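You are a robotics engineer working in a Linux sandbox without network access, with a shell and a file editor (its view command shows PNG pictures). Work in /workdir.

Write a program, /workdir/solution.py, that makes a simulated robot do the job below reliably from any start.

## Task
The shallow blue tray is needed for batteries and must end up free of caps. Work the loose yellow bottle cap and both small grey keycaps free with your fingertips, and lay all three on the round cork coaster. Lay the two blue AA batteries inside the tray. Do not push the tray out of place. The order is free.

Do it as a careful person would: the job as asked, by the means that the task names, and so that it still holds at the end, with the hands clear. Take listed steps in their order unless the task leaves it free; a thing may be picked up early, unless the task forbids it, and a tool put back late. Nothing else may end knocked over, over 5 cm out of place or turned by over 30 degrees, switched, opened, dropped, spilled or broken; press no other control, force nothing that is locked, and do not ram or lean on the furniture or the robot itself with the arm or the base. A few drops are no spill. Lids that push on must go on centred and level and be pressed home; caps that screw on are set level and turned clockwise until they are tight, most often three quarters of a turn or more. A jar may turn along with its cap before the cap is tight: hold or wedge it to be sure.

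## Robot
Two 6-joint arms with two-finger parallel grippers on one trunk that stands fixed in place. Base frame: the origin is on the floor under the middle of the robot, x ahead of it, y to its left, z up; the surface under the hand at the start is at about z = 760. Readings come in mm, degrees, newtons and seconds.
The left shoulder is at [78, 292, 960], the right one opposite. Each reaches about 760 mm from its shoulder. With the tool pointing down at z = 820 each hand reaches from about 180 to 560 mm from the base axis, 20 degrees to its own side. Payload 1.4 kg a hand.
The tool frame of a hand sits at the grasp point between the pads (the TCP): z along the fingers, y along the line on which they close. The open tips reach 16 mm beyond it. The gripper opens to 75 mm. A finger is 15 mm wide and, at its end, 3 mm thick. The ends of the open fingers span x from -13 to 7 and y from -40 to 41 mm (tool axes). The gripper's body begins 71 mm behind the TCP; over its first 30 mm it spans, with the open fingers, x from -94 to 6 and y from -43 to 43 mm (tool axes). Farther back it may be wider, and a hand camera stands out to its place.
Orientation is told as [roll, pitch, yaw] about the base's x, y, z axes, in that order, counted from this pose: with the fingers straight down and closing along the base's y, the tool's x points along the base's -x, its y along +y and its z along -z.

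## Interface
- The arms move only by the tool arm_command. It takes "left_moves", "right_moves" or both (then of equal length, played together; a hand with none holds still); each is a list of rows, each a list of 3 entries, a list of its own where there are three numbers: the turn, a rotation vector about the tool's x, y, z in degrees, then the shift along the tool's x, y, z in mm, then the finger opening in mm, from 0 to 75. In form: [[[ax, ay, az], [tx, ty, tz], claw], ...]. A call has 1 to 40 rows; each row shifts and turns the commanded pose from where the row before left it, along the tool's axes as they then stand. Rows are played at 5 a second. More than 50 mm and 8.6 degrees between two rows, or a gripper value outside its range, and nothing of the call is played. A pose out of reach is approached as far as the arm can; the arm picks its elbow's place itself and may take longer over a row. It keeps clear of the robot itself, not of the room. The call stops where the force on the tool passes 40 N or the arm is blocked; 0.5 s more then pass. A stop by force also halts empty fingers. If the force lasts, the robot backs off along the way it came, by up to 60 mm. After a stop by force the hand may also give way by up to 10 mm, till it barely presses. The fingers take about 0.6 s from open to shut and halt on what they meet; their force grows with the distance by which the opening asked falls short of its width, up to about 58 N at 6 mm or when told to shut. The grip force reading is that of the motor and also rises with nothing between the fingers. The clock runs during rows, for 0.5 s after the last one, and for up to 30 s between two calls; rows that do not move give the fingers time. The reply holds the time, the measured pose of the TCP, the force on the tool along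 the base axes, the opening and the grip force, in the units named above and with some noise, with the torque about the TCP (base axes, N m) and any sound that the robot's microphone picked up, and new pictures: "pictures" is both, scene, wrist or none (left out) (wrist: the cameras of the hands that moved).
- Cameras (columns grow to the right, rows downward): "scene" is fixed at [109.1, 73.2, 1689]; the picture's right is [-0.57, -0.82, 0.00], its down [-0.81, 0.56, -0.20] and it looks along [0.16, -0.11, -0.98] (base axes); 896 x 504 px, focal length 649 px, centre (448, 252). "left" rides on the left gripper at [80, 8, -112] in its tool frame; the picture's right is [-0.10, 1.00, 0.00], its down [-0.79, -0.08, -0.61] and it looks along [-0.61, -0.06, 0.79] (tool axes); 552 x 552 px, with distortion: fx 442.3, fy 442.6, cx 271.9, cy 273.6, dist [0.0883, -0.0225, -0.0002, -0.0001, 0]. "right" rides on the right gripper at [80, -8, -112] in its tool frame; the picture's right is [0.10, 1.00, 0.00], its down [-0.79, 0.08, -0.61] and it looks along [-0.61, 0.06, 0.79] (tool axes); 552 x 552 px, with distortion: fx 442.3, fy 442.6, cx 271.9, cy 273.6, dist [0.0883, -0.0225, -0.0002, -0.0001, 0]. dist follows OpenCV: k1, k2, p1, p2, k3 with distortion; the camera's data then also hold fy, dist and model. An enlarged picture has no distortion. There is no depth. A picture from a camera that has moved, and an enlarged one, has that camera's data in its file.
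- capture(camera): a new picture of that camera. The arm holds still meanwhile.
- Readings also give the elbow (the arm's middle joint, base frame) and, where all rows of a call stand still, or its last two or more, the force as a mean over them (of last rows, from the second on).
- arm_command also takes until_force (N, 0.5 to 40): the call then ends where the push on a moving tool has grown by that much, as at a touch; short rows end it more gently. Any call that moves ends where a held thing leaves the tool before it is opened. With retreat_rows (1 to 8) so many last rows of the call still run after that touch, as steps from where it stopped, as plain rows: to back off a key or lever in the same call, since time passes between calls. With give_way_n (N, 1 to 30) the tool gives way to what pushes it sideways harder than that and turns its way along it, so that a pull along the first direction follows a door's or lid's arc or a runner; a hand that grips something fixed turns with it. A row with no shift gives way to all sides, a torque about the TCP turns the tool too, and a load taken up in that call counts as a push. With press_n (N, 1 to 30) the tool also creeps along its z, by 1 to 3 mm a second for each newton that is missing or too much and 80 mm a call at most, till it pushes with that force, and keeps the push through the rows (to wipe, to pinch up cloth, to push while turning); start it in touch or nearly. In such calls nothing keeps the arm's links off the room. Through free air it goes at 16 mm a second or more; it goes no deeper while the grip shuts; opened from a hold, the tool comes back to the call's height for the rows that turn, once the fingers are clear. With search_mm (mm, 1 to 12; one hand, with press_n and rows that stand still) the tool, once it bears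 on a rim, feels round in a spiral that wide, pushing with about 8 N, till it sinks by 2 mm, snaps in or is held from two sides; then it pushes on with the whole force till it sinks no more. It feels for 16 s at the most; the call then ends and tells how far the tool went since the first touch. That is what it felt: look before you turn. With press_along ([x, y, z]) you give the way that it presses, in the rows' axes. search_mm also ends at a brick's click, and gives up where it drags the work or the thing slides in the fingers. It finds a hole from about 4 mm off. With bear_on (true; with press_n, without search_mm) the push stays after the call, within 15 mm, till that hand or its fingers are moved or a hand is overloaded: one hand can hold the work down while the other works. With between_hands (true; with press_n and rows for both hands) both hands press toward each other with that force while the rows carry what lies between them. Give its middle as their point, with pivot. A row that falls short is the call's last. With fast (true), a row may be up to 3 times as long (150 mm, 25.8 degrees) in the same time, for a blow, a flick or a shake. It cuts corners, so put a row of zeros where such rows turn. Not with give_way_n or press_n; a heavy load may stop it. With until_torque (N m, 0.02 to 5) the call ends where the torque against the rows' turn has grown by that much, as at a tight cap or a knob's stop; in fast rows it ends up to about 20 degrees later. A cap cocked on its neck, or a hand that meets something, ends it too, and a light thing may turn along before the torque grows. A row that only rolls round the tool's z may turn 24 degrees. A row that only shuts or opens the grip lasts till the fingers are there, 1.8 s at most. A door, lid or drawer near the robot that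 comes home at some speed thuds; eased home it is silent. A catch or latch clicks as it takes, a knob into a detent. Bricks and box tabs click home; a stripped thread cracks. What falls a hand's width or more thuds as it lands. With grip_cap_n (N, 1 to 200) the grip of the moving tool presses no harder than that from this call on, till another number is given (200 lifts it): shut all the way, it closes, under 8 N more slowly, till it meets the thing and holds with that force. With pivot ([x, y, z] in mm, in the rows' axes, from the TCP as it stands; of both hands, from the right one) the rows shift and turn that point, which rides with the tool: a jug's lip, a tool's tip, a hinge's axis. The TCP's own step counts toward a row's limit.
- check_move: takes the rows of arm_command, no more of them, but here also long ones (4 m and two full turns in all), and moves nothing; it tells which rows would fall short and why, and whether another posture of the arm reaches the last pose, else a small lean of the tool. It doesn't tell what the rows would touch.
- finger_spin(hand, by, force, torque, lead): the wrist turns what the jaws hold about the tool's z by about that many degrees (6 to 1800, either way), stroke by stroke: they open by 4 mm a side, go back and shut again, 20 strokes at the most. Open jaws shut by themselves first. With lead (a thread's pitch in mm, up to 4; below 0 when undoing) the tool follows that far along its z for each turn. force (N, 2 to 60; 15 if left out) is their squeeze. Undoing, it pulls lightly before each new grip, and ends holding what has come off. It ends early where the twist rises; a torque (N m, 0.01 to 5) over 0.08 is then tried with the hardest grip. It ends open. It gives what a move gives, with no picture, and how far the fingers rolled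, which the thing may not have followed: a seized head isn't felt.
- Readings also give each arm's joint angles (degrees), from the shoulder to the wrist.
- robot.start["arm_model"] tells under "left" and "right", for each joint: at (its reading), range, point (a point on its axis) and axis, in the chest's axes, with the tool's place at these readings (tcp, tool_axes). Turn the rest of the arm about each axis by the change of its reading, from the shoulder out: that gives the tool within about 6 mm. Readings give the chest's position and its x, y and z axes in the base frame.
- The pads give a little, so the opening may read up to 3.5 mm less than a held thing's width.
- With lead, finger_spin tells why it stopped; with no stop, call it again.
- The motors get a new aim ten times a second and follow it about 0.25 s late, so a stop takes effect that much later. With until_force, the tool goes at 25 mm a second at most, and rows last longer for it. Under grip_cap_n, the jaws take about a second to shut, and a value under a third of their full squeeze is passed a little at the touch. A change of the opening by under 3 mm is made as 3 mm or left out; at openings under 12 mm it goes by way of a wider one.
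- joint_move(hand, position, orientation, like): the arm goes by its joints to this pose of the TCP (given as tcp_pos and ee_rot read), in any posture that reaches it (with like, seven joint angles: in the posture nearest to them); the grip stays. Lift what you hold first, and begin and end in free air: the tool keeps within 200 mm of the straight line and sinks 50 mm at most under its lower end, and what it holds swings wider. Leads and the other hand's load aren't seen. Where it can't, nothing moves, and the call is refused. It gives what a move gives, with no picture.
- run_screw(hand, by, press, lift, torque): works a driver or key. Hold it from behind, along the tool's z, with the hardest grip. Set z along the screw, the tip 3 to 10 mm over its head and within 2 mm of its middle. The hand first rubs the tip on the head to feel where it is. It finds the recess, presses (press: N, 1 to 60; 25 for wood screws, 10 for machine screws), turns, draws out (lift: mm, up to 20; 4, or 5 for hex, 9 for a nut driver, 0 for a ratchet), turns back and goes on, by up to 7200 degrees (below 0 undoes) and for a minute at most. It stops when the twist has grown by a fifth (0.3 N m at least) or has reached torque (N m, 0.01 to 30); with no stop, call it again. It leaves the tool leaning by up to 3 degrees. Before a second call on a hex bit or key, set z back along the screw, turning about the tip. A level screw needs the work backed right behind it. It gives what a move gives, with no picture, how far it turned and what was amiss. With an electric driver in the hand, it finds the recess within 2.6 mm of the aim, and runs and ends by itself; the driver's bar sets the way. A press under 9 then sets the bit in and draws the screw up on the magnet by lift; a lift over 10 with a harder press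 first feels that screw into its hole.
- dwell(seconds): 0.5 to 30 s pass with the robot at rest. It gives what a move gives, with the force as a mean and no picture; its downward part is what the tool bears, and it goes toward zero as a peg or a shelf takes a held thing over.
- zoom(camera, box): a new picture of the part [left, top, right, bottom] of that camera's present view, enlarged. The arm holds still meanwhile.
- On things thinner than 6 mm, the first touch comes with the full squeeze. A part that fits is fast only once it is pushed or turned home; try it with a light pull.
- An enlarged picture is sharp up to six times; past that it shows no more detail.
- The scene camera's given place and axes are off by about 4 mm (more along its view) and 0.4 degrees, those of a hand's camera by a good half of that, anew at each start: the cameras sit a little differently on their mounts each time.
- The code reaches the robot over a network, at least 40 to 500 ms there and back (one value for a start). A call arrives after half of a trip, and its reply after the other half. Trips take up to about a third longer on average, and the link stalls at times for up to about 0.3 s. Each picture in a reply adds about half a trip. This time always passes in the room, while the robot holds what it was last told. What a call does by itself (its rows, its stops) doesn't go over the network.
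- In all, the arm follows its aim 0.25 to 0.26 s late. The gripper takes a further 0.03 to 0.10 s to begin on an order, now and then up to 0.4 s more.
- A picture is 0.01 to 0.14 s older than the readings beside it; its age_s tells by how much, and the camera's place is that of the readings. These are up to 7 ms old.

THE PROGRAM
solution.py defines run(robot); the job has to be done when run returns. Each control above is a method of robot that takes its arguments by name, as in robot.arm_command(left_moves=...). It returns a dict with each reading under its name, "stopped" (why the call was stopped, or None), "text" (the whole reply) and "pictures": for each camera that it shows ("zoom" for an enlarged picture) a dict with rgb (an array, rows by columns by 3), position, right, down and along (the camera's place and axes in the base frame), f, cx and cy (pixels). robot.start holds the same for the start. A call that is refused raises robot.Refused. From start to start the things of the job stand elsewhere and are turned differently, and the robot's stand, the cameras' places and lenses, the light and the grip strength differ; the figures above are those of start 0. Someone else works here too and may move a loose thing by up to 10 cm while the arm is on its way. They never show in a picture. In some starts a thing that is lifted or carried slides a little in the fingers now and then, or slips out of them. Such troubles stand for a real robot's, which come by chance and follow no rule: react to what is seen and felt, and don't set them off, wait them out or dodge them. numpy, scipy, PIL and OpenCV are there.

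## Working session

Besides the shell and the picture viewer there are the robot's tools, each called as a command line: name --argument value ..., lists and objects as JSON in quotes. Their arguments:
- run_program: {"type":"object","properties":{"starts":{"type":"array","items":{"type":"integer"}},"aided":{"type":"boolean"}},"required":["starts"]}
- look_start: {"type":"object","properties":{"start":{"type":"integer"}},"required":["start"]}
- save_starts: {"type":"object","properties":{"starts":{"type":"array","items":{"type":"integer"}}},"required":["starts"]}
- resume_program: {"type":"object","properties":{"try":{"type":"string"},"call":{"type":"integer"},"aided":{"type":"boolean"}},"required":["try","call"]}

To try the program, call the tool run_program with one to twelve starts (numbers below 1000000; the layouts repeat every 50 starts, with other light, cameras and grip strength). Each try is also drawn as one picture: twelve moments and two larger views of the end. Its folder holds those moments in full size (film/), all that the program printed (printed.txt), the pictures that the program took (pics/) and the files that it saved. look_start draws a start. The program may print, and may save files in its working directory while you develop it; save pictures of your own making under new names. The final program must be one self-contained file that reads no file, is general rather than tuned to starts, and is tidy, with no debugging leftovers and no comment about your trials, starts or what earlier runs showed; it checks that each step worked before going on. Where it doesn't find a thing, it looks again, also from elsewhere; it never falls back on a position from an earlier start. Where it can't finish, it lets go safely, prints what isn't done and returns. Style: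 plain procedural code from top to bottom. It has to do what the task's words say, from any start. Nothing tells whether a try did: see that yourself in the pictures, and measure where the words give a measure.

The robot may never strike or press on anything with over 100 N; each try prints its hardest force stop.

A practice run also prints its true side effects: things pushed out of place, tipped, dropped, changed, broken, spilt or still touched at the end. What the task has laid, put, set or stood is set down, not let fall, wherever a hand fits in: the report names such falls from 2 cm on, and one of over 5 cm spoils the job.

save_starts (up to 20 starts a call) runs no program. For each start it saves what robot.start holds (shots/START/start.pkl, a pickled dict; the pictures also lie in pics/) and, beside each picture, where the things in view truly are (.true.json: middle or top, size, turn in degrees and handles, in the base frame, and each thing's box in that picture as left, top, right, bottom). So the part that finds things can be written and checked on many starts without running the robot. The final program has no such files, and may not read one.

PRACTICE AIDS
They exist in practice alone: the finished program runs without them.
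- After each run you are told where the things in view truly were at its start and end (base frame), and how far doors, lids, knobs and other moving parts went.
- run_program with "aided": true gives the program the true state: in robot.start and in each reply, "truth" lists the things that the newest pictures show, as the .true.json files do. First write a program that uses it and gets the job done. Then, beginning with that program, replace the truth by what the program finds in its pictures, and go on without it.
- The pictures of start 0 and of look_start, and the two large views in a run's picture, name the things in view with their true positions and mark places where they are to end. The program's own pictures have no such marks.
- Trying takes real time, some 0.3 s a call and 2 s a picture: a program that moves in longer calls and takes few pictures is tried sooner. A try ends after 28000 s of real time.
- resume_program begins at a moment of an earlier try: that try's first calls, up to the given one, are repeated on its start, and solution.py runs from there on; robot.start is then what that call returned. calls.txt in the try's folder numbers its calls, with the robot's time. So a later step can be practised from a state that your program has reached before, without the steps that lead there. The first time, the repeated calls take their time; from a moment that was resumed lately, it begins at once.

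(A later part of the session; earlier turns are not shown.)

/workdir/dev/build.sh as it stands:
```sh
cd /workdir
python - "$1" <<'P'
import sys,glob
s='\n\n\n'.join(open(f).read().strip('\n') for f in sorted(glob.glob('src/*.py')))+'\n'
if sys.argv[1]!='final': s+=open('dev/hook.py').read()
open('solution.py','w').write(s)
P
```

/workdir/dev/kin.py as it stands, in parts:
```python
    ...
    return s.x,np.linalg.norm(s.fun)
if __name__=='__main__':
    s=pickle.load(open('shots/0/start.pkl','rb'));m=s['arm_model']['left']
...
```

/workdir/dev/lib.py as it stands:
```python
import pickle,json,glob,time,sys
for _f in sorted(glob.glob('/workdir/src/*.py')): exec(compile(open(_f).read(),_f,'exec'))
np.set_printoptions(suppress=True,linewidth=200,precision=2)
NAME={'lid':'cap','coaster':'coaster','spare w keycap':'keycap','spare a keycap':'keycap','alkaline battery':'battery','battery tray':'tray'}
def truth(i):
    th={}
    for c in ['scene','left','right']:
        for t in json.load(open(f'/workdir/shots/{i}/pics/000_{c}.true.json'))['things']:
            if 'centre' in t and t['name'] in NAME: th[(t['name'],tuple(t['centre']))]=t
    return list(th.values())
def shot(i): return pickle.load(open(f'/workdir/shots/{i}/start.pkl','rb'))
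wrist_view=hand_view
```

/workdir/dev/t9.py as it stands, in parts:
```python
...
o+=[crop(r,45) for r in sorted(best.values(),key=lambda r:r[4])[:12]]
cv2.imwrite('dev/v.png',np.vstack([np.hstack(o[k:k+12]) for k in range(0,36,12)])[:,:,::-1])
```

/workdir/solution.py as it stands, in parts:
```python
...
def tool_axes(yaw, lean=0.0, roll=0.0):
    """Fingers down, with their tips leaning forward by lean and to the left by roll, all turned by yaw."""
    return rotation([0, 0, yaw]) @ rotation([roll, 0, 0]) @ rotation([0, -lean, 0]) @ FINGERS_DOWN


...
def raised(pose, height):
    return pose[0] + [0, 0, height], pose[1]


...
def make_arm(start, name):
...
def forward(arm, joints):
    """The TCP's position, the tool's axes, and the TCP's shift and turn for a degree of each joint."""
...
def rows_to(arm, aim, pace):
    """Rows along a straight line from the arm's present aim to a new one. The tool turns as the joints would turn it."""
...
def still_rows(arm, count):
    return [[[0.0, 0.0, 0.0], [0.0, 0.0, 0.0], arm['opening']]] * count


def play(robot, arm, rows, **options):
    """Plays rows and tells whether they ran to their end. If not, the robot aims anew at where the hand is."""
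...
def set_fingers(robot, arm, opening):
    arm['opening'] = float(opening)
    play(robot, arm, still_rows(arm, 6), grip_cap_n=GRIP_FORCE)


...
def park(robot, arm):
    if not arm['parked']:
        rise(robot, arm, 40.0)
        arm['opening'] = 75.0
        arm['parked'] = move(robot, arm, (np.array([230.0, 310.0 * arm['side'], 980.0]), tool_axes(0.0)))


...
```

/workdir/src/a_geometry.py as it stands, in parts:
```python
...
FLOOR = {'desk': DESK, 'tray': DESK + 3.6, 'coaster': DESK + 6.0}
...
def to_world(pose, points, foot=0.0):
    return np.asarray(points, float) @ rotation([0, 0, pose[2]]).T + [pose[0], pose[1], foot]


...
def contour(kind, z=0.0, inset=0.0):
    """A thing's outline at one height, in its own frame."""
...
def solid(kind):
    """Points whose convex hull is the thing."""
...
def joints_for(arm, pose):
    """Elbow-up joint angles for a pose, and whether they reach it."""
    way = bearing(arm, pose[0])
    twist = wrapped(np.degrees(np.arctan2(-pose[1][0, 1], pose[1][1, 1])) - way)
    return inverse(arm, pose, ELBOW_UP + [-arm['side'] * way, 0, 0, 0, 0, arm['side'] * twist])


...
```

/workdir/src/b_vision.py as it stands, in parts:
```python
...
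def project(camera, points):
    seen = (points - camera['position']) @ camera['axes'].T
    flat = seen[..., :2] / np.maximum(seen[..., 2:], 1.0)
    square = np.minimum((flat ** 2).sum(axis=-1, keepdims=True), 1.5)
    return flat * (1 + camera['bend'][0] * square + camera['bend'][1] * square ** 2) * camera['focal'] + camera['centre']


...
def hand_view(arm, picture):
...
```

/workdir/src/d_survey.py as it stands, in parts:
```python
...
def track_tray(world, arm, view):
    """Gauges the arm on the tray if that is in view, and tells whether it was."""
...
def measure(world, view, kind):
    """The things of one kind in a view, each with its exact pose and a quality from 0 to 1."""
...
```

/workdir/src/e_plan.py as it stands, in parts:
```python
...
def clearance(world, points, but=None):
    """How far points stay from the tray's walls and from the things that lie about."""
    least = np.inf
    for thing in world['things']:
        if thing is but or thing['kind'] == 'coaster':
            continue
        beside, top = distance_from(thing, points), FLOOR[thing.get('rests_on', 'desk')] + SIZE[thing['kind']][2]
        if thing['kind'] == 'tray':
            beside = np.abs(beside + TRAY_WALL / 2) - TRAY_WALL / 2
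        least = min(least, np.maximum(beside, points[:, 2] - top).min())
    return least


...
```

View /workdir/runs/007_start0/film.png

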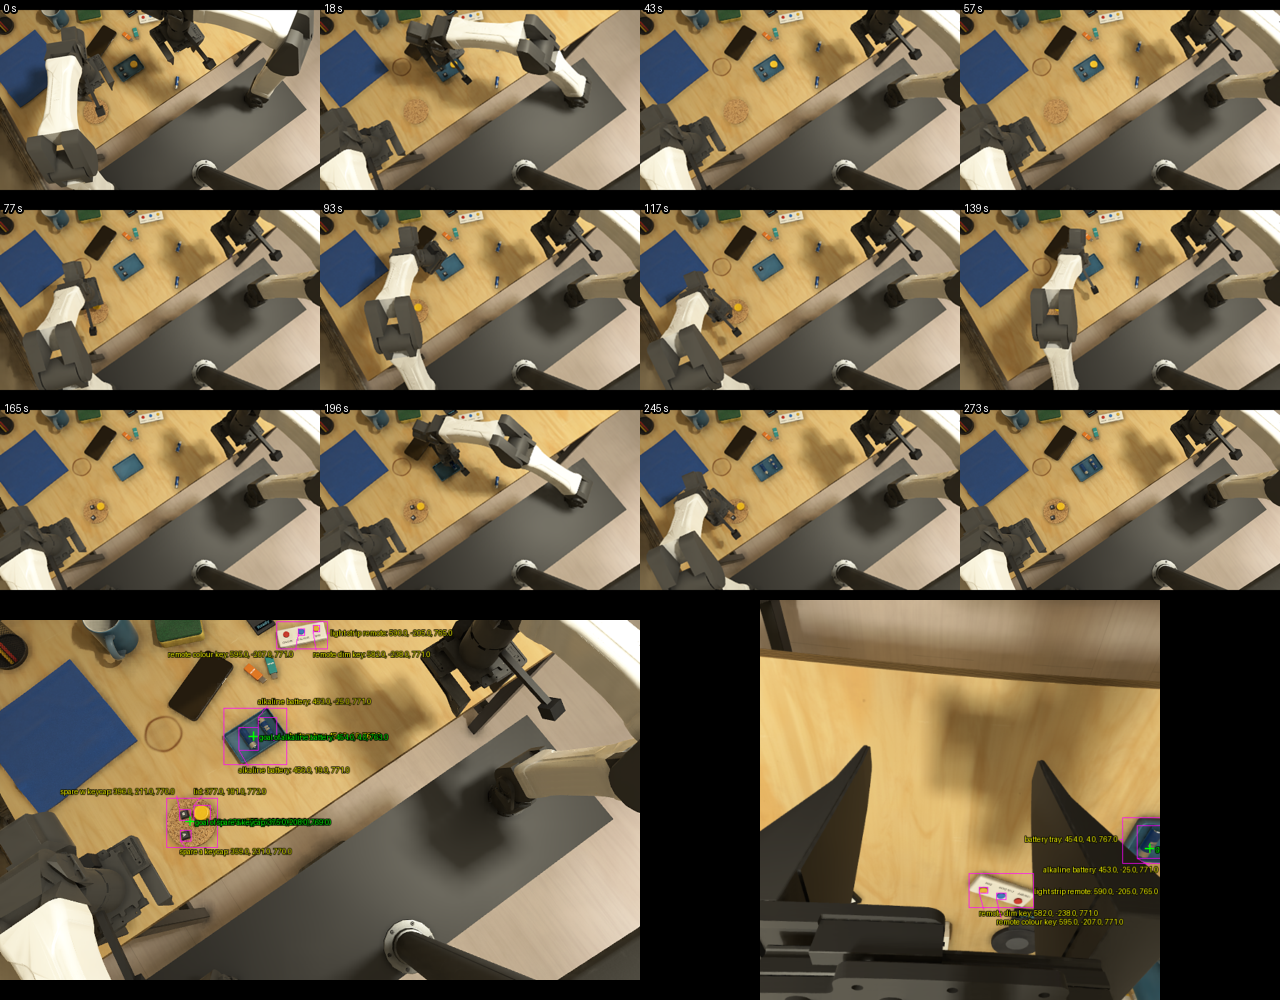

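```bash
cd /workdir; tail -n +121 runs/007_start0/dev.txt | grep -v '^<' | sed -E 's/ (coa|key|cap)\[[^]]*\]q[0-9.]+/ \1/g' | cut -c1-170 | head -90; cat > dev/j1.py <<'E'
exec(open('dev/lib.py').read())
L=pickle.load(open(sys.argv[1]+'/log.pkl','rb'));arms={}
for l in L:
    if l[0]=='view':arms[l[1]['name']]=l[1]
M=[l for l in L if l[0]=='move']
for k,l in enumerate(M):
    _,h,pose,q0,q1,aim,sag,off,F=l;w=joints_for(arms[h],pose)[0]-off
    if abs(w-q0).max()<12 and h=='left' and k<50: print(k,'z%.0f'%pose[0][2],'d',w-q0,'err',q1-w,'lag',aim-q1,'sag',sag[1:4])
E
python dev/j1.py runs/007_start0
```

```text
 V23 l - [163.   1.] tra[457.4, 9.3, 1.3]q0.00 coa bat[417.6, -216.0, -49.2]q0.86 bat[295.0, -136.5, -48.2]q0.83 key
> lower
  81 t153 move l [389.1 218.4 797.4] err [ 0.8 -0.4  0.6] F [0.3, 0.1, 2.6] w 14.7
  82 t154 move l [389.1 218.4 790.4] err [ 0.5 -0.  -1.5] F [0.5, -0.4, 2.1] w 14.5
  83 t156 move l [389.1 218.4 785.4] err [ 0.8 -1.   0.6] F [-0.4, 1.0, 3.9] w 14.1
  fingers 25.0 -> 25.2 0.0
  85 t159 move l [389.5 217.7 812. ] err [ 1.6 -0.5  1.1] F [0.9, 0.4, -2.3] w 25.2
  86 t161 move l [392.4 216.8 911. ] err [-0.6 -0.7  0.2] F [0.2, 0.8, -0.3] w 75.0
 V24 l - [20.   0.9] tra[457.4, 9.3, 1.3]q0.00 coa bat[417.6, -216.0, -49.2]q0.86 bat[295.0, -136.5, -48.2]q0.83 key key cap
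> take battery right yaw -49 lean 5 open 26.4 merit 5.8
  88 t165 move l [230. 310. 980.] err [-1.3  0.3  1.4] F [2.9, -1.1, 1.6] w 75.0
  89 t168 move r [ 418.2 -216.6  821.5] err [ 1.4 -0.8 -0.8] F [-4.2, -0.7, -0.5] w 26.0
 V25 r - [20.   0.9] tra[457.4, 9.3, 1.3]q0.00 coa bat[416.1, -221.6, -48.8]q0.78 bat[295.0, -136.5, -48.2]q0.83 key key cap
  91 t170 move r [ 416.7 -222.2  796.5] err [-2.2 -1.7 -2.4] F [-0.1, -0.1, 1.9] w 26.0
 V26 r - [20.   0.9] tra[457.4, 9.3, 1.3]q0.00 coa bat[416.4, -222.2, -48.3]q0.51 bat[295.0, -136.5, -48.2]q0.83 key key cap
  93 t172 move r [ 417.  -222.9  796.5] err [-2.6 -0.2 -2.8] F [2.6, 0.6, -0.7] w 26.0
 V27 r - [20.   0.9] tra[457.4, 9.3, 1.3]q0.00 coa bat[416.4, -221.5, -48.1]q0.51 bat[295.0, -136.5, -48.2]q0.83 key key cap
  95 t174 move r [ 417.  -222.1  796.5] err [-1.4 -0.3 -0.1] F [-0.3, -0.4, -2.5] w 26.0
 V28 r - [20.   0.9] tra[457.4, 9.3, 1.3]q0.00 coa bat[416.5, -221.1, -48.5]q0.52 bat[295.0, -136.5, -48.2]q0.83 key key cap
> lower
  97 t177 move r [ 417.1 -221.7  788.5] err [-2.  -0.5 -1.4] F [-1.8, -1.0, 0.9] w 26.0
  98 t178 move r [ 417.1 -221.7  781.5] err [-0.   0.3 -0.1] F [-2.6, -0.8, 1.7] w 26.0
  99 t180 move r [ 417.1 -221.7  776.5] err [-0.8 -0.1  0.4] F [1.3, -0.5, 3.0] w 26.0
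  fingers 0.0 -> 13.7 13.7
  101 t184 move r [ 415.7 -222.   802.6] err [ 0.1  0.3 -0.3] F [0.1, -0.3, -2.1] w 13.7
> lay
  102 t187 move r [458.  -12.7 806.3] err [-0.4 -0.1  0.6] F [-7.1, -5.1, -0.4] w 13.7
 V29 r G [169.   1.] tra[457.2, 5.8, 1.4]q0.00 coa bat[295.0, -136.5, -48.2]q0.83 key key cap
> lower
  104 t191 move r [457.9 -16.2 792.3] err [-0.2 -1.2 -4.4] F [0.4, 0.5, 1.0] w 13.7
  105 t192 move r [457.9 -16.2 785.3] err [ 0.3  0.5 -0.1] F [0.8, 0.3, -0.7] w 13.7
  106 t194 move r [457.9 -16.2 780.3] err [-0.1  0.2  3.7] F [2.3, 0.5, 2.5] w 13.7
  fingers 21.4 -> 21.6 0.0
  108 t198 move r [457.1 -16.  811.5] err [0.8 0.5 1.1] F [6.7, 4.1, -0.8] w 21.6
  109 t200 move r [439.1 -29.3 909.2] err [-1.1 -2.  -2.6] F [6.5, 5.5, 1.1] w 74.8
 V30 r G [102.   1.] tra[457.7, 6.6, 1.5]q0.00 coa bat[295.0, -136.5, -48.2]q0.83 key key cap bat[457.7, -19.4, 1.7]q0.74
> take battery right yaw -48 lean 12 open 26.4 merit 5.6
  111 t206 move r [ 294.5 -135.9  821.9] err [ 3.  -0.1  0.9] F [1.2, 1.4, -0.1] w 26.7
 V31 r - [102.   1.] tra[457.7, 6.6, 1.5]q0.00 coa bat[291.0, -124.5, -41.1]q0.50 key key cap bat[457.7, -19.4, 1.7]q0.74
> let_go
> take battery right yaw -41 lean 12 open 26.4 merit 5.6
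  113 t210 move r [ 290.4 -124.   821.9] err [ 0.6  1.  -0.8] F [-0.3, -0.7, -0.3] w 26.7
 V32 r - [102.   1.] tra[457.7, 6.6, 1.5]q0.00 coa bat[290.1, -123.0, -40.6]q0.58 key key cap bat[457.7, -19.4, 1.7]q0.74
  115 t213 move r [ 289.5 -122.6  796.9] err [-0.7 -0.3 -0.8] F [0.7, -1.1, 2.5] w 26.7
 V33 r - [102.   1.] tra[457.7, 6.6, 1.5]q0.00 coa bat[289.1, -122.2, -41.2]q0.48 key key cap bat[457.7, -19.4, 1.7]q0.74
> lower
  117 t216 move r [ 288.5 -121.7  788.9] err [-1.6 -0.7 -1. ] F [-0.1, -2.0, 2.4] w 26.7
  118 t217 move r [ 288.5 -121.7  781.9] err [-1.3 -0.3 -0.4] F [0.5, -0.5, 1.9] w 26.7
  119 t218 move r [ 288.5 -121.7  776.9] err [-1.2  0.   0.2] F [-0.1, -0.2, 4.2] w 26.7
  fingers 0.0 -> 13.7 15.5
  121 t223 move r [ 287.  -122.1  803.3] err [1.1 0.5 1. ] F [0.3, -0.1, -4.4] w 13.4
> lay
  122 t226 move r [455.4  28.6 807. ] err [ 1.1 -0.3  1.3] F [-7.4, -6.4, -0.2] w 13.4
 V34 r G [179.   1.] tra[457.5, 7.1, 1.3]q0.00 coa key key cap bat[457.7, -18.9, 2.1]q0.83
> lower
  124 t229 move r [455.2  29.1 793. ] err [1.  0.6 1.4] F [0.1, -0.4, 2.0] w 13.4
  125 t231 move r [455.2  29.1 786. ] err [ 0.5  0.7 -1.1] F [0.6, 0.5, 0.6] w 13.4
  126 t232 move r [455.2  29.1 781. ] err [ 0.8 -0.2  1.3] F [-0.2, 0.6, 1.8] w 13.4
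  fingers 21.4 -> 21.4 0.1
  128 t236 move r [456.1  28.7 811.9] err [-0.   0.7 -1.4] F [-1.4, -2.2, -2.5] w 21.4
  129 t238 move r [430.7   6.6 906.6] err [-0.1 -0.5 -1.1] F [3.4, 2.5, 0.3] w 75.0
 V35 r G [112.   1.] tra[458.2, 11.4, 1.3]q0.00 coa key key cap bat[458.0, -17.3, 1.8]q0.74 bat[459.7, 26.6, 1.6]q0.89
> take keycap left yaw 14 lean 5 open 30.0 merit 5.8
  131 t243 move r [ 230. -310.  980.] err [ 1.7 -0.   0.7] F [1.5, -1.1, 0.1] w 75.0
  132 t245 move l [354.3 238.5 828.5] err [-3.1  1.9 -4.6] F [-1.5, 0.0, 0.4] w 42.4
 V36 l - [112.   1.] tra[458.2, 11.4, 1.3]q0.00 coa key key cap bat[458.0, -17.3, 1.8]q0.74 bat[459.7, 26.6, 1.6]q0.89
  134 t248 move l [353.  237.7 803.5] err [-0.1  0.1 -0.3] F [0.7, 1.0, 2.5] w 30.4
 V37 l - [112.   1.] tra[458.2, 11.4, 1.3]q0.00 coa key key cap bat[458.0, -17.3, 1.8]q0.74 bat[459.7, 26.6, 1.6]q0.89
> lower
  136 t250 move l [352.4 237.1 795.5] err [ 0.  -0.3 -0.2] F [0.2, 0.1, 0.9] w 30.4
  137 t251 move l [352.4 237.1 788.5] err [ 0.5  0.4 -0.5] F [-1.1, -0.3, 1.4] w 30.4
  138 t252 move l [352.4 237.1 783.5] err [-0.5  0.2 -1.1] F [0.0, -0.5, 0.9] w 30.4
  fingers 0.0 -> 16.6 15.4
  140 t257 move l [351.3 237.8 807.1] err [ 1.2 -0.2  0.4] F [0.3, 0.2, -1.7] w 16.6
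> lay
  141 t259 move l [352.7 236.6 808.5] err [-1.4  0.2  0.6] F [-0.4, 0.7, -1.0] w 16.6
 V38 l - [112.   1.] tra[458.2, 11.4, 1.3]q0.00 coa key cap bat[458.0, -17.3, 1.8]q0.74 bat[459.7, 26.6, 1.6]q0.89
> lower
  143 t262 move l [352.9 240.  794.5] err [-2.7 -0.2 -2. ] F [-2.1, -0.7, 1.5] w 16.6
  144 t263 move l [352.9 240.  787.5] err [-0.2 -0.3 -0.3] F [0.0, -0.3, 1.4] w 16.6
  145 t264 move l [352.9 240.  782.5] err [-0.8  0.3 -1. ] F [-1.4, -0.4, 2.5] w 16.6
  fingers 25.0 -> 24.6 0.2
  147 t268 move l [352.  240.2 811.5] err [ 1.4 -0.1  0.7] F [2.0, -0.4, -1.7] w 24.6
  148 t269 move l [354.2 239.9 911. ] err [-1.4 -0.1  0.6] F [-1.0, -0.7, -2.4] w 74.8
 V39 l - [0. 0.] tra[458.2, 11.4, 1.3]q0.00 coa key cap bat[458.0, -17.3, 1.8]q0.74 bat[452.5, 30.6, -73.2]q0.45 key
> let_go
  150 t273 move l [230. 310. 980.] err [-2.5  1.1  1.1] F [1.6, -1.1, 0.7] w 74.8
> let_go
18 z801 d [ 0.99  1.23  2.86 -3.9  -0.11  0.89] err [-0.09  0.24 -0.24  0.41 -0.03 -0.13] lag [ 0.22  0.87  0.16 -0.23 -0.2   0.24] sag [ 0.43 -0.45  0.37]
19 z793 d [ 0.04 -0.04  1.65 -2.09 -0.14 -0.01] err [0.03 0.47 0.16 0.13 0.12 0.12] lag [ 0.14  0.44 -0.16 -0.09 -0.36  0.12] sag [ 0.43 -0.45  0.37]
20 z786 d [-0.03 -0.    0.56 -1.32 -0.12 -0.12] err [ 0.09 -0.13  0.76 -0.46  0.16  0.  ] lag [ 0.09  0.58 -0.76  0.49 -0.4  -0.33] sag [ 0.43 -0.45  0.37]
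21 z781 d [-0.09  0.49 -0.29 -0.37 -0.16 -0.  ] err [-0.23 -0.12  0.08  0.23  0.04 -0.31] lag [ 0.06  1.23 -0.98 -0.2  -0.28 -0.02] sag [ 0.43 -0.45  0.37]
22 z808 d [ 0.   -1.59 -2.92  4.51  0.    0.  ] err [-0.05  0.67 -0.21  0.17 -0.06 -0.08] lag [ 0.02 -0.92 -0.68  0.52 -0.14 -0.04] sag [ 0.43 -0.45  0.37]
24 z797 d [-0.43  0.74  2.49 -3.64 -0.19  0.08] err [ 0.14  0.38 -0.06  0.09  0.07 -0.15] lag [-0.35  0.63  0.09 -0.11 -0.38  0.21] sag [ 0.33 -0.42  0.31]
25 z790 d [-0.14  0.64  0.55 -1.59 -0.07  0.15] err [-0.08  0.37 -0.1   0.12 -0.01 -0.08] lag [-0.13  0.64  0.13 -0.14 -0.3   0.2 ] sag [ 0.33 -0.42  0.31]
26 z785 d [ 0.08  0.38  0.42 -1.19  0.01  0.08] err [-0.13  0.38 -0.21  0.31 -0.03 -0.13] lag [-0.07  0.62  0.23 -0.33 -0.28  0.24] sag [ 0.33 -0.42  0.31]
27 z812 d [-0.   -4.08 -2.1   6.18  0.   -0.  ] err [ 0.02  0.02 -0.04  0.11 -0.08  0.12] lag [-0.12 -0.38 -0.83  0.53 -0.2   0.1 ] sag [ 0.33 -0.42  0.31]
31 z801 d [-0.14  1.86  2.07 -4.18  0.03 -0.33] err [-0.1   0.05  0.01 -0.14  0.04 -0.12] lag [-0.03  0.87 -0.01  0.11  0.14 -0.13] sag [ 0.23 -0.45  0.35]
32 z793 d [-0.11  0.52  0.84 -1.33 -0.06 -0.04] err [ 0.04  0.12 -0.   -0.15  0.06 -0.03] lag [-0.18  0.79  0.    0.17  0.15 -0.07] sag [ 0.23 -0.45  0.35]
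33 z786 d [-0.04  0.44  0.58 -1.   -0.06  0.03] err [ 0.07 -0.07  0.24 -0.29  0.11 -0.11] lag [-0.21  0.97 -0.24  0.31  0.09  0.01] sag [ 0.23 -0.45  0.35]
34 z781 d [-0.07  0.49  0.13 -0.51 -0.11  0.11] err [ 0.04 -0.19  0.24 -0.06  0.07  0.16] lag [-0.18  1.1  -0.24  0.08 -0.32  0.02] sag [ 0.23 -0.45  0.35]
35 z807 d [-0.   -2.   -2.31  4.31 -0.    0.  ] err [-0.06  0.11  0.39 -0.   -0.03 -0.03] lag [-0.08 -0.56 -1.29  0.68 -0.16 -0.02] sag [ 0.23 -0.45  0.35]
38 z796 d [ 0.62  1.01  2.47 -3.54 -0.    0.05] err [-0.1   0.18 -0.08  0.05 -0.04 -0.02] lag [ 0.36  0.55  0.22 -0.12 -0.2  -0.12] sag [ 0.05 -0.31  0.26]
39 z789 d [ 0.1   0.85  0.55 -1.55  0.04  0.02] err [-0.02  0.15  0.01 -0.02 -0.05 -0.14] lag [ 0.28  0.58  0.13 -0.05 -0.19 -0.  ] sag [ 0.05 -0.31  0.26]
40 z784 d [ 0.02  0.6   0.3  -1.05  0.05  0.14] err [-0.02  0.14  0.19 -0.09 -0.09 -0.04] lag [ 0.29  0.59 -0.05  0.02 -0.15  0.32] sag [ 0.05 -0.31  0.26]
41 z811 d [-0.   -4.14 -2.07  6.2   0.    0.  ] err [ 0.    0.01 -0.19  0.28 -0.04  0.11] lag [ 0.22 -0.64 -0.56  0.31 -0.21  0.15] sag [ 0.05 -0.31  0.26]
44 z802 d [-0.26  1.81  2.59 -4.41 -0.26 -0.13] err [ 0.07  0.02  0.06  0.03  0.17 -0.28] lag [-0.14  0.83 -0.08  0.02 -0.46  0.09] sag [ 0.17 -0.49  0.37]
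45 z794 d [-0.3   0.74  0.63 -1.51 -0.3   0.09] err [ 0.24 -0.12  0.31 -0.19  0.11 -0.  ] lag [-0.32  0.97 -0.34  0.23 -0.4   0.25] sag [ 0.17 -0.49  0.37]
46 z787 d [-0.24  0.86  0.12 -0.98 -0.11  0.  ] err [ 0.12 -0.12  0.37 -0.33  0.03 -0.05] lag [-0.19  0.97 -0.41  0.36 -0.31  0.29] sag [ 0.17 -0.49  0.37]
47 z782 d [-0.12  0.67 -0.09 -0.5  -0.03  0.05] err [ 0.1  -0.12 -0.06  0.25  0.07  0.26] lag [-0.18  0.97 -0.88 -0.21 -0.36 -0.01] sag [ 0.17 -0.49  0.37]
48 z809 d [-0.   -2.67 -1.72  4.39 -0.   -0.  ] err [-0.02  0.17 -0.    0.08 -0.05 -0.12] lag [-0.11 -0.68 -0.93  0.62 -0.13  0.21] sag [ 0.17 -0.49  0.37]
```

```bash
cd /workdir; cat > dev/tr.py <<'E'
exec(open('dev/lib.py').read())
for run in sys.argv[1:]:
    L=pickle.load(open(run+'/log.pkl','rb'));last={};out=[]
    for k,l in enumerate([l for l in L if l[0]=='view']):
        for t in l[3] or []:
            if t['name'] in('battery tray','coaster') and 'centre' in t:
                c=(*t['centre'][:2],t['yaw'])
                if last.get(t['name'])!=c: out.append(f"V{k}:{t['name'][:3]}{c}");last[t['name']]=c
    print(run,*out)
E
python dev/tr.py runs/007_start0
bash dev/build.sh final; cat >> solution.py <<'E'

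def run(robot):
    import pickle
    arms=[make_arm(robot.start,n) for n in('left','right')];D=[]
    for a in arms: park(robot,a)
    rng=np.random.default_rng(0)
    for arm,P in ((arms[0],[((450,-20),-90,12),((500,20),0,26),((380,200),-10,5)]),(arms[1],[((300,-130),-40,5),((450,20),0,19)])):
        for xy,yaw,lean in P:
            base=(np.array([*xy,810.]),tool_axes(yaw,lean))
            def raw(pose,pace,tag,hold=1):
                aim=joints_for(arm,pose)[0];q0=arm['joints'];rows=rows_to(arm,aim,pace)+still_rows(arm,hold);arm['aim']=aim;play(robot,arm,rows)
                D.append((arm['name'],xy,tag,pace,q0,aim,arm['joints'],forward(arm,arm['joints'])[0]-pose[0]))
            for pace in (3,7,12,30,3,7,12,30,12):
                b=(base[0]+np.r_[rng.uniform(-2,2,2),0],base[1]);arm['opening']=26.
                raw(raised(b,70),45,'up');raw(raised(b,45),pace,'d1');raw(raised(b,20),pace,'d2');raw(b,pace,'d3')
                if pace==12:
                    raw(b,pace,'wait',10)
                    q0=arm['joints'];set_fingers(robot,arm,0);D.append((arm['name'],xy,'shut',pace,q0,arm['aim'],arm['joints'],forward(arm,arm['joints'])[0]-b[0]))
        park(robot,arm)
    pickle.dump(D,open('log.pkl','wb'))
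E
```

```text
runs/007_start0 V0:coa(374.0, 208.0, 2.0) V0:bat(450.0, 0.0, 180.0) V12:bat(454.0, -2.0, -179.0) V17:bat(454.0, 1.0, 180.0) V24:coa(375.0, 208.0, 2.0) V35:bat(454.0, 4.0, 180.0)
```

run_program --starts '[0]' --aided true

```text
start 0: the program ran to its end; ended at 384 s after 214 calls; force stops 0; side effects: none; picture: runs/008_start0/film.png
truly, at the start (base frame, mm): lid middle [450.0, -25.0, 770.0], turned 180.0 degrees; coaster middle [374.0, 208.0, 763.0], turned 2.0 degrees; spare w keycap middle [465.0, 28.0, 768.0], turned 180.0 degrees; spare a keycap middle [435.0, 28.0, 768.0], turned 180.0 degrees; alkaline battery middle [410.0, -224.0, 767.0], turned 129.0 degrees; battery tray top [450.0, 0.0, 763.0], turned 180.0 degrees; alkaline battery middle [286.0, -127.0, 767.0], turned -43.0 degrees; battery tray middle [450.0, 0.0, 767.0], turned 180.0 degrees; mobile phone middle [615.0, 37.0, 764.0], turned -156.0 degrees; orange memory stick middle [572.0, -73.0, 764.0], turned -76.0 degrees; teal memory stick middle [564.0, -110.0, 764.0], turned -108.0 degrees; remote dim key middle [582.0, -238.0, 771.0], slid to -0.0 (shut 0.0, open 2.0); light strip remote middle [590.0, -205.0, 765.0], turned 180.0 degrees; remote colour key middle [595.0, -207.0, 771.0], slid to -0.0 (shut 0.0, open 2.0); remote power key middle [607.0, -177.0, 771.0], slid to -0.0 (shut 0.0, open 2.0); microfibre cloth middle [693.0, 345.0, 763.0], its own corners [[799.0, 480.0, 763.0], [561.0, 451.0, 763.0], [586.0, 210.0, 764.0], [829.0, 238.0, 764.0]], 100% lying open
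truly, at the end (base frame, mm): lid middle [450.0, -25.0, 770.0], turned 180.0 degrees; coaster middle [374.0, 208.0, 763.0], turned 2.0 degrees; spare w keycap middle [465.0, 28.0, 768.0], turned 180.0 degrees; spare a keycap middle [435.0, 28.0, 768.0], turned 180.0 degrees; alkaline battery middle [410.0, -224.0, 767.0], turned 129.0 degrees; battery tray top [450.0, 0.0, 763.0], turned 180.0 degrees; alkaline battery middle [286.0, -127.0, 767.0], turned -43.0 degrees; remote dim key middle [582.0, -238.0, 771.0], slid to -0.0 (shut 0.0, open 2.0); light strip remote middle [590.0, -205.0, 765.0], turned 180.0 degrees; remote colour key middle [595.0, -207.0, 771.0], slid to -0.0 (shut 0.0, open 2.0); battery tray middle [450.0, 0.0, 767.0], turned 180.0 degrees; teal memory stick middle [564.0, -110.0, 764.0], turned -108.0 degrees
truly, parts that move: remote dim key slides from 0 (shut) to 2 (open) mm: -0 at the start, -0 to -0 on the way, -0 at the end; remote colour key slides from 0 (shut) to 2 (open) mm: -0 at the start, -0 to -0 on the way, -0 at the end; remote power key slides from 0 (shut) to 2 (open) mm: -0 at the start, -0 to -0 on the way, -0 at the end
```

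```bash
cd /workdir; python - <<'E'
import pickle,numpy as np
np.set_printoptions(suppress=True,linewidth=200,precision=2,sign=' ',floatmode='fixed')
D=pickle.load(open('runs/008_start0/log.pkl','rb'))
keys=[]
for d in D:
    if d[:2] not in keys: keys.append(d[:2])
for k in keys:
    E=[d for d in D if d[:2]==k];print(k,'d3 change',[d[6]-d[4] for d in E if d[2]=='d3'][0])
    for pace in(3,7,12,30):
        print('  ',pace,*[np.mean([(d[5]-d[6])[:4] for d in E if d[2]==t and d[3]==pace],0) for t in('d1','d2','d3')],'sd3',np.std([(d[5]-d[6])[:4] for d in E if d[2]=='d3' and d[3]==pace],0))
    print('   wait/shut max change',*[np.max([abs(d[6]-d[4]) for d in E if d[2]==t],0)[:4] for t in('wait','shut')])
E
```

```text
('left', (450, -20)) d3 change [ 0.02  0.05  3.38 -3.92  0.02  0.00]
   3 [ 0.04 -0.09 -0.93  0.49] [ 0.02  0.05 -0.33  0.11] [-0.03  0.74 -0.68  0.37] sd3 [ 0.07  0.15  0.36  0.31]
   7 [ 0.12  0.03 -0.75  0.32] [ 0.06  0.13 -0.53  0.19] [ 0.07  0.78 -0.27  0.06] sd3 [ 0.06  0.34  0.38  0.25]
   12 [-0.04 -0.13 -0.73  0.36] [-0.08  0.00 -0.46  0.31] [-0.09  0.65 -0.40  0.28] sd3 [ 0.05  0.08  0.44  0.23]
   30 [-0.06 -0.24 -0.82  0.47] [-0.07 -0.02 -0.87  0.55] [-0.00  0.61 -0.83  0.56] sd3 [ 0.06  0.08  0.10  0.07]
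   wait/shut max change [ 0.02  0.06  0.11  0.07] [ 0.03  0.13  0.70  0.45]
('left', (500, 20)) d3 change [-0.02  1.29  2.48 -3.74  0.03  0.08]
   3 [-0.17  0.13  0.13 -0.19] [-0.19  0.72  0.32 -0.29] [-0.20  0.83  0.03 -0.13] sd3 [ 0.03  0.03  0.13  0.06]
   7 [ 0.00  0.06  0.33 -0.21] [-0.04  0.69  0.16 -0.19] [-0.06  0.67  0.37 -0.26] sd3 [ 0.06  0.05  0.09  0.00]
   12 [-0.05  0.12 -0.06  0.07] [-0.05  0.92 -0.10  0.12] [-0.06  0.82 -0.05  0.03] sd3 [ 0.15  0.12  0.47  0.45]
   30 [ 0.08  0.29 -0.06  0.30] [ 0.05  0.75  0.04  0.09] [ 0.03  0.75 -0.10  0.08] sd3 [ 0.03  0.16  0.43  0.45]
   wait/shut max change [ 0.03  0.04  0.09  0.09] [ 0.13  0.29  0.77  0.84]
('left', (380, 200)) d3 change [ 0.02  2.25  1.73 -4.08  0.01  0.02]
   3 [-0.04  0.39  0.20  0.11] [-0.06  0.19  0.38  0.03] [-0.10  0.13  0.57 -0.05] sd3 [ 0.02  0.18  0.43  0.24]
   7 [ 0.04  0.19  0.53 -0.01] [ 0.05  0.18  0.62 -0.04] [ 0.06  0.25  0.46 -0.05] sd3 [ 0.04  0.08  0.24  0.15]
   12 [ 0.15  0.14  0.68 -0.18] [ 0.17  0.11  0.76 -0.17] [ 0.11  0.12  0.80 -0.24] sd3 [ 0.08  0.12  0.17  0.14]
   30 [ 0.23  0.22  0.82 -0.16] [ 0.16  0.10  0.57 -0.15] [ 0.17  0.08  0.63 -0.14] sd3 [ 0.07  0.11  0.26  0.13]
   wait/shut max change [ 0.01  0.02  0.06  0.04] [ 0.06  0.36  0.25  0.37]
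('right', (300, -130)) d3 change [-0.00  2.56  2.02 -4.58 -0.00 -0.00]
   3 [ 0.26  0.30  0.60 -0.49] [ 0.24  0.30  0.61 -0.44] [ 0.26  0.34  0.64 -0.47] sd3 [ 0.14  0.03  0.11  0.04]
   7 [ 0.32  0.35  0.55 -0.43] [ 0.30  0.26  0.54 -0.38] [ 0.38  0.34  0.54 -0.36] sd3 [ 0.16  0.00  0.04  0.15]
   12 [ 0.40  0.26  0.67 -0.54] [ 0.37  0.33  0.60 -0.47] [ 0.40  0.40  0.66 -0.59] sd3 [ 0.21  0.14  0.11  0.06]
   30 [ 0.33  0.57  0.49 -0.35] [ 0.35  0.43  0.34 -0.35] [ 0.32  0.44  0.38 -0.34] sd3 [ 0.14  0.10  0.18  0.13]
   wait/shut max change [ 0.02  0.03  0.07  0.06] [ 0.10  0.18  0.07  0.08]
('right', (450, 20)) d3 change [-0.01  1.21  2.44 -3.52 -0.01 -0.08]
   3 [ 0.45 -0.01  0.85 -0.67] [ 0.41  0.55  0.94 -0.75] [ 0.45  0.70  0.59 -0.59] sd3 [ 0.02  0.08  0.04  0.04]
   7 [ 0.44 -0.08  0.88 -0.70] [ 0.42  0.59  0.90 -0.74] [ 0.40  0.54  1.02 -0.82] sd3 [ 0.03  0.01  0.10  0.12]
   12 [ 0.50 -0.45  1.28 -0.88] [ 0.47  0.51  1.03 -0.75] [ 0.48  0.49  1.05 -0.85] sd3 [ 0.00  0.02  0.10  0.14]
   30 [ 0.41 -0.21  0.58 -0.49] [ 0.41  0.86  0.43 -0.33] [ 0.43  0.77  0.35 -0.51] sd3 [ 0.05  0.16  0.23  0.08]
   wait/shut max change [ 0.06  0.06  0.14  0.11] [ 0.10  0.13  0.88  0.89]
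```

```bash
cd /workdir; python - <<'E'
import pickle,numpy as np
np.set_printoptions(suppress=True,linewidth=200,precision=1,sign=' ',floatmode='fixed')
D=pickle.load(open('runs/008_start0/log.pkl','rb'))
for k in (('left',(500,20)),('right',(450,20))):
    line=''
    for d in D:
        if d[:2]==k:
            if d[2]=='up': print(line);line=f'{d[3]}'
            line+=f' {d[2]}/{d[3]}{d[7]}'
    print(line)
E
sed -n '60,64p' runs/008_start0/calls.txt | cut -c1-400
```

```text
45 up/45[-3.0 -1.4 -8.6] d1/3[-1.4 -2.0  0.3] d2/3[ 0.2 -3.4  7.4] d3/3[-0.2 -2.9  6.9]
45 up/45[ -3.4   0.7 -11.4] d1/7[ 0.6 -1.5  2.5] d2/7[ 0.5 -1.9  6.9] d3/7[ 1.0 -2.8  7.5]
45 up/45[ -4.2  -1.0 -10.6] d1/12[-1.3 -3.2  1.9] d2/12[ 0.2 -3.6  7.8] d3/12[ 0.2 -3.6  7.8] wait/12[ 0.1 -3.4  7.6] shut/12[-0.1 -1.4  3.8]
45 up/45[ -2.5   1.9 -11.1] d1/30[ 1.2 -1.1  3.0] d2/30[ 1.6 -1.7  6.9] d3/30[ 1.3 -1.3  6.5]
45 up/45[ -3.4   0.8 -10.7] d1/3[-0.5 -1.4  2.9] d2/3[ 0.9 -2.6  7.9] d3/3[ 0.8 -2.9  7.7]
45 up/45[ -3.0   1.4 -12.1] d1/7[ 0.3 -0.5  1.5] d2/7[ 1.2 -1.5  6.4] d3/7[ 2.3 -2.1  7.5]
45 up/45[ -1.8   1.2 -11.4] d1/12[ 0.2 -0.1 -0.1] d2/12[ 1.8 -1.0  8.1] d3/12[ 2.0 -1.4  7.6] wait/12[ 1.9 -1.3  7.3] shut/12[ 1.1 -0.9  3.5]
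45 up/45[ -1.5   2.4 -11.4] d1/30[ 1.5 -0.2  2.0] d2/30[ 2.1 -0.8  6.8] d3/30[ 1.5 -0.8  5.7]
45 up/45[ -2.3   2.7 -13.0] d1/12[ 0.1  0.5  0.4] d2/12[ 1.5 -1.2  7.0] d3/12[ 1.1 -0.9  5.5] wait/12[ 1.0 -0.8  5.2] shut/12[ 0.6 -0.4  2.2]

45 up/45[ 2.6 -2.1  4.2] d1/3[ 3.5 -1.4  7.1] d2/3[ 3.7 -0.6  8.1] d3/3[ 3.5 -0.9  7.9]
45 up/45[ 0.2 -3.3 -8.8] d1/7[ 2.4 -1.5  2.5] d2/7[ 3.6 -0.3  8.8] d3/7[ 4.0  0.2  8.5]
45 up/45[  0.7  -3.4 -11.9] d1/12[ 2.6 -2.1 -1.2] d2/12[ 4.0 -0.5  7.3] d3/12[ 4.4 -0.6  8.0] wait/12[ 4.1 -0.5  8.0] shut/12[ 4.1 -1.4  4.8]
45 up/45[ 0.3 -2.0 -8.0] d1/30[ 0.6 -2.2 -1.3] d2/30[ 3.2 -0.4  8.5] d3/30[ 2.5 -1.3  8.2]
45 up/45[ 0.8 -3.3 -9.1] d1/3[ 1.8 -1.9  0.3] d2/3[ 3.8  0.0  9.6] d3/3[ 3.8 -0.8  8.9]
45 up/45[ 0.3 -4.6 -8.0] d1/7[ 2.7 -2.0  3.9] d2/7[ 4.1 -1.0  9.1] d3/7[ 4.5 -0.4  9.5]
45 up/45[ 1.4 -4.0 -7.8] d1/12[ 2.8 -2.4  1.5] d2/12[ 4.6 -0.6  9.8] d3/12[ 4.8 -0.7  9.2] wait/12[ 4.7 -0.8  9.0] shut/12[ 3.9 -1.2  5.1]
45 up/45[ 0.9 -4.1 -7.7] d1/30[ 3.4 -2.1  2.8] d2/30[ 4.4 -0.9  9.8] d3/30[ 3.9 -1.6  7.6]
45 up/45[ 2.6 -3.1 -3.4] d1/12[ 4.5 -1.6  5.7] d2/12[ 4.5 -1.1  9.6] d3/12[ 4.4 -1.0  8.9] wait/12[ 4.2 -1.1  8.6] shut/12[ 4.0 -1.5  5.9]
60 110.9 s arm_command
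61 112.0 s arm_command
62 113.1 s arm_command
63 114.3 s arm_command
64 117.0 s arm_command
```

```bash
cd /workdir; cat > dev/show.py <<'E'
exec(open('dev/lib.py').read())
import copy
# usage: show.py run:view ... ; redraws the survey of these views
def views(run):
    return [l for l in pickle.load(open(glob.glob(f'runs/{run}')[0]+'/log.pkl','rb')) if l[0]=='view']
def redo(l):
    arm=copy.deepcopy(l[1]);world=copy.deepcopy(l[2]);world['arms']=[arm];v=hand_view(arm,arm['picture']);track_tray(world,arm,v);return arm,world,v
if __name__=='__main__':
    o=[];C={}
    for a in sys.argv[1:]:
        run,k=a.split(':');C.setdefault(run,None);C[run]=C[run] or views(run);arm,world,v=redo(C[run][int(k)])
        im=np.clip(v['sharp']*1.1,0,255).astype(np.uint8)[:400].copy();im[cv2.Canny((v['clear'][:400]*255).astype(np.uint8),50,100)>0]=(90,90,255);txt=[]
        for kind in('coaster','battery','cap','keycap'):
            for t in measure(world,v,kind):
                z=FLOOR[t.get('rests_on','desk')];P=to_world(t['pose'],solid(kind) if kind!='coaster' else contour(kind,6),z)
                cv2.polylines(im,[cv2.convexHull(project(v['camera'],P).round().astype(np.int32))],True,(255,0,0) if t['quality']>.6 else (255,255,255),1)
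                txt.append(f"{kind[:3]}{np.round(t['pose']).astype(int).tolist()} q{t['quality']:.2f} s{t['score']:.2f} a{t['alone']:.2f} v{t['seen']:.2f}")
        cv2.putText(im,a[-12:],(5,395),0,.5,(255,255,255),1);o.append(im);print(a,'; '.join(txt))
    while len(o)%3:o.append(o[0]*0)
    cv2.imwrite('dev/v.png',np.vstack([np.hstack(o[k:k+3]) for k in range(0,len(o),3)])[:,:,::-1])
E
python dev/show.py 007*:3 007*:22 007*:23 007*:27 007*:33 007*:35
```

```text
007*:3 bat[483, -35, -87] q0.61 s0.27 a0.97 v1.00; bat[590, 222, 6] q0.43 s0.28 a0.72 v1.00; cap[454, -22, 0] q0.98 s0.94 a1.00 v1.00; key[437, 31, 92] q0.94 s0.79 a1.00 v1.00; key[467, 32, 4] q0.91 s0.89 a1.00 v1.00
007*:22 coa[365, 221, 0] q0.72 s0.62 a0.68 v0.79; bat[572, 290, -84] q0.55 s0.68 a0.74 v1.00; key[351, 239, 20] q0.67 s0.72 a1.00 v1.00; key[472, 70, 4] q0.59 s0.63 a0.63 v1.00; key[440, 69, 2] q0.52 s0.49 a0.27 v1.00
007*:23 coa[367, 218, 0] q0.73 s0.63 a0.63 v0.82; bat[571, 295, -82] q0.46 s0.38 a0.67 v1.00; cap[375, 200, 0] q0.68 s0.72 a0.93 v1.00; key[352, 237, 15] q0.74 s0.72 a0.93 v1.00; key[470, 68, 89] q0.58 s0.59 a0.71 v1.00; key[432, 68, 8] q0.57 s0.58 a0.45 v0.88; key[448, 68, 9] q0.51 s0.53 a0.55 v1.00; key[472, 68, 1] q0.49 s0.25 a0.78 v1.00
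007*:27 bat[416, -221, -48] q0.51 s0.54 a0.69 v1.00
007*:33 bat[289, -122, -41] q0.48 s0.38 a0.68 v1.00
007*:35 coa[384, 203, 0] q0.60 s0.50 a0.55 v0.55; bat[460, 27, 2] q0.89 s0.64 a0.95 v1.00; bat[458, -17, 2] q0.74 s0.48 a0.76 v0.88; bat[678, 238, 10] q0.44 s0.31 a0.90 v1.00; bat[585, 275, -84] q0.43 s0.28 a0.95 v1.00; key[394, 217, -15] q0.80 s0.63 a0.81 v1.00
```

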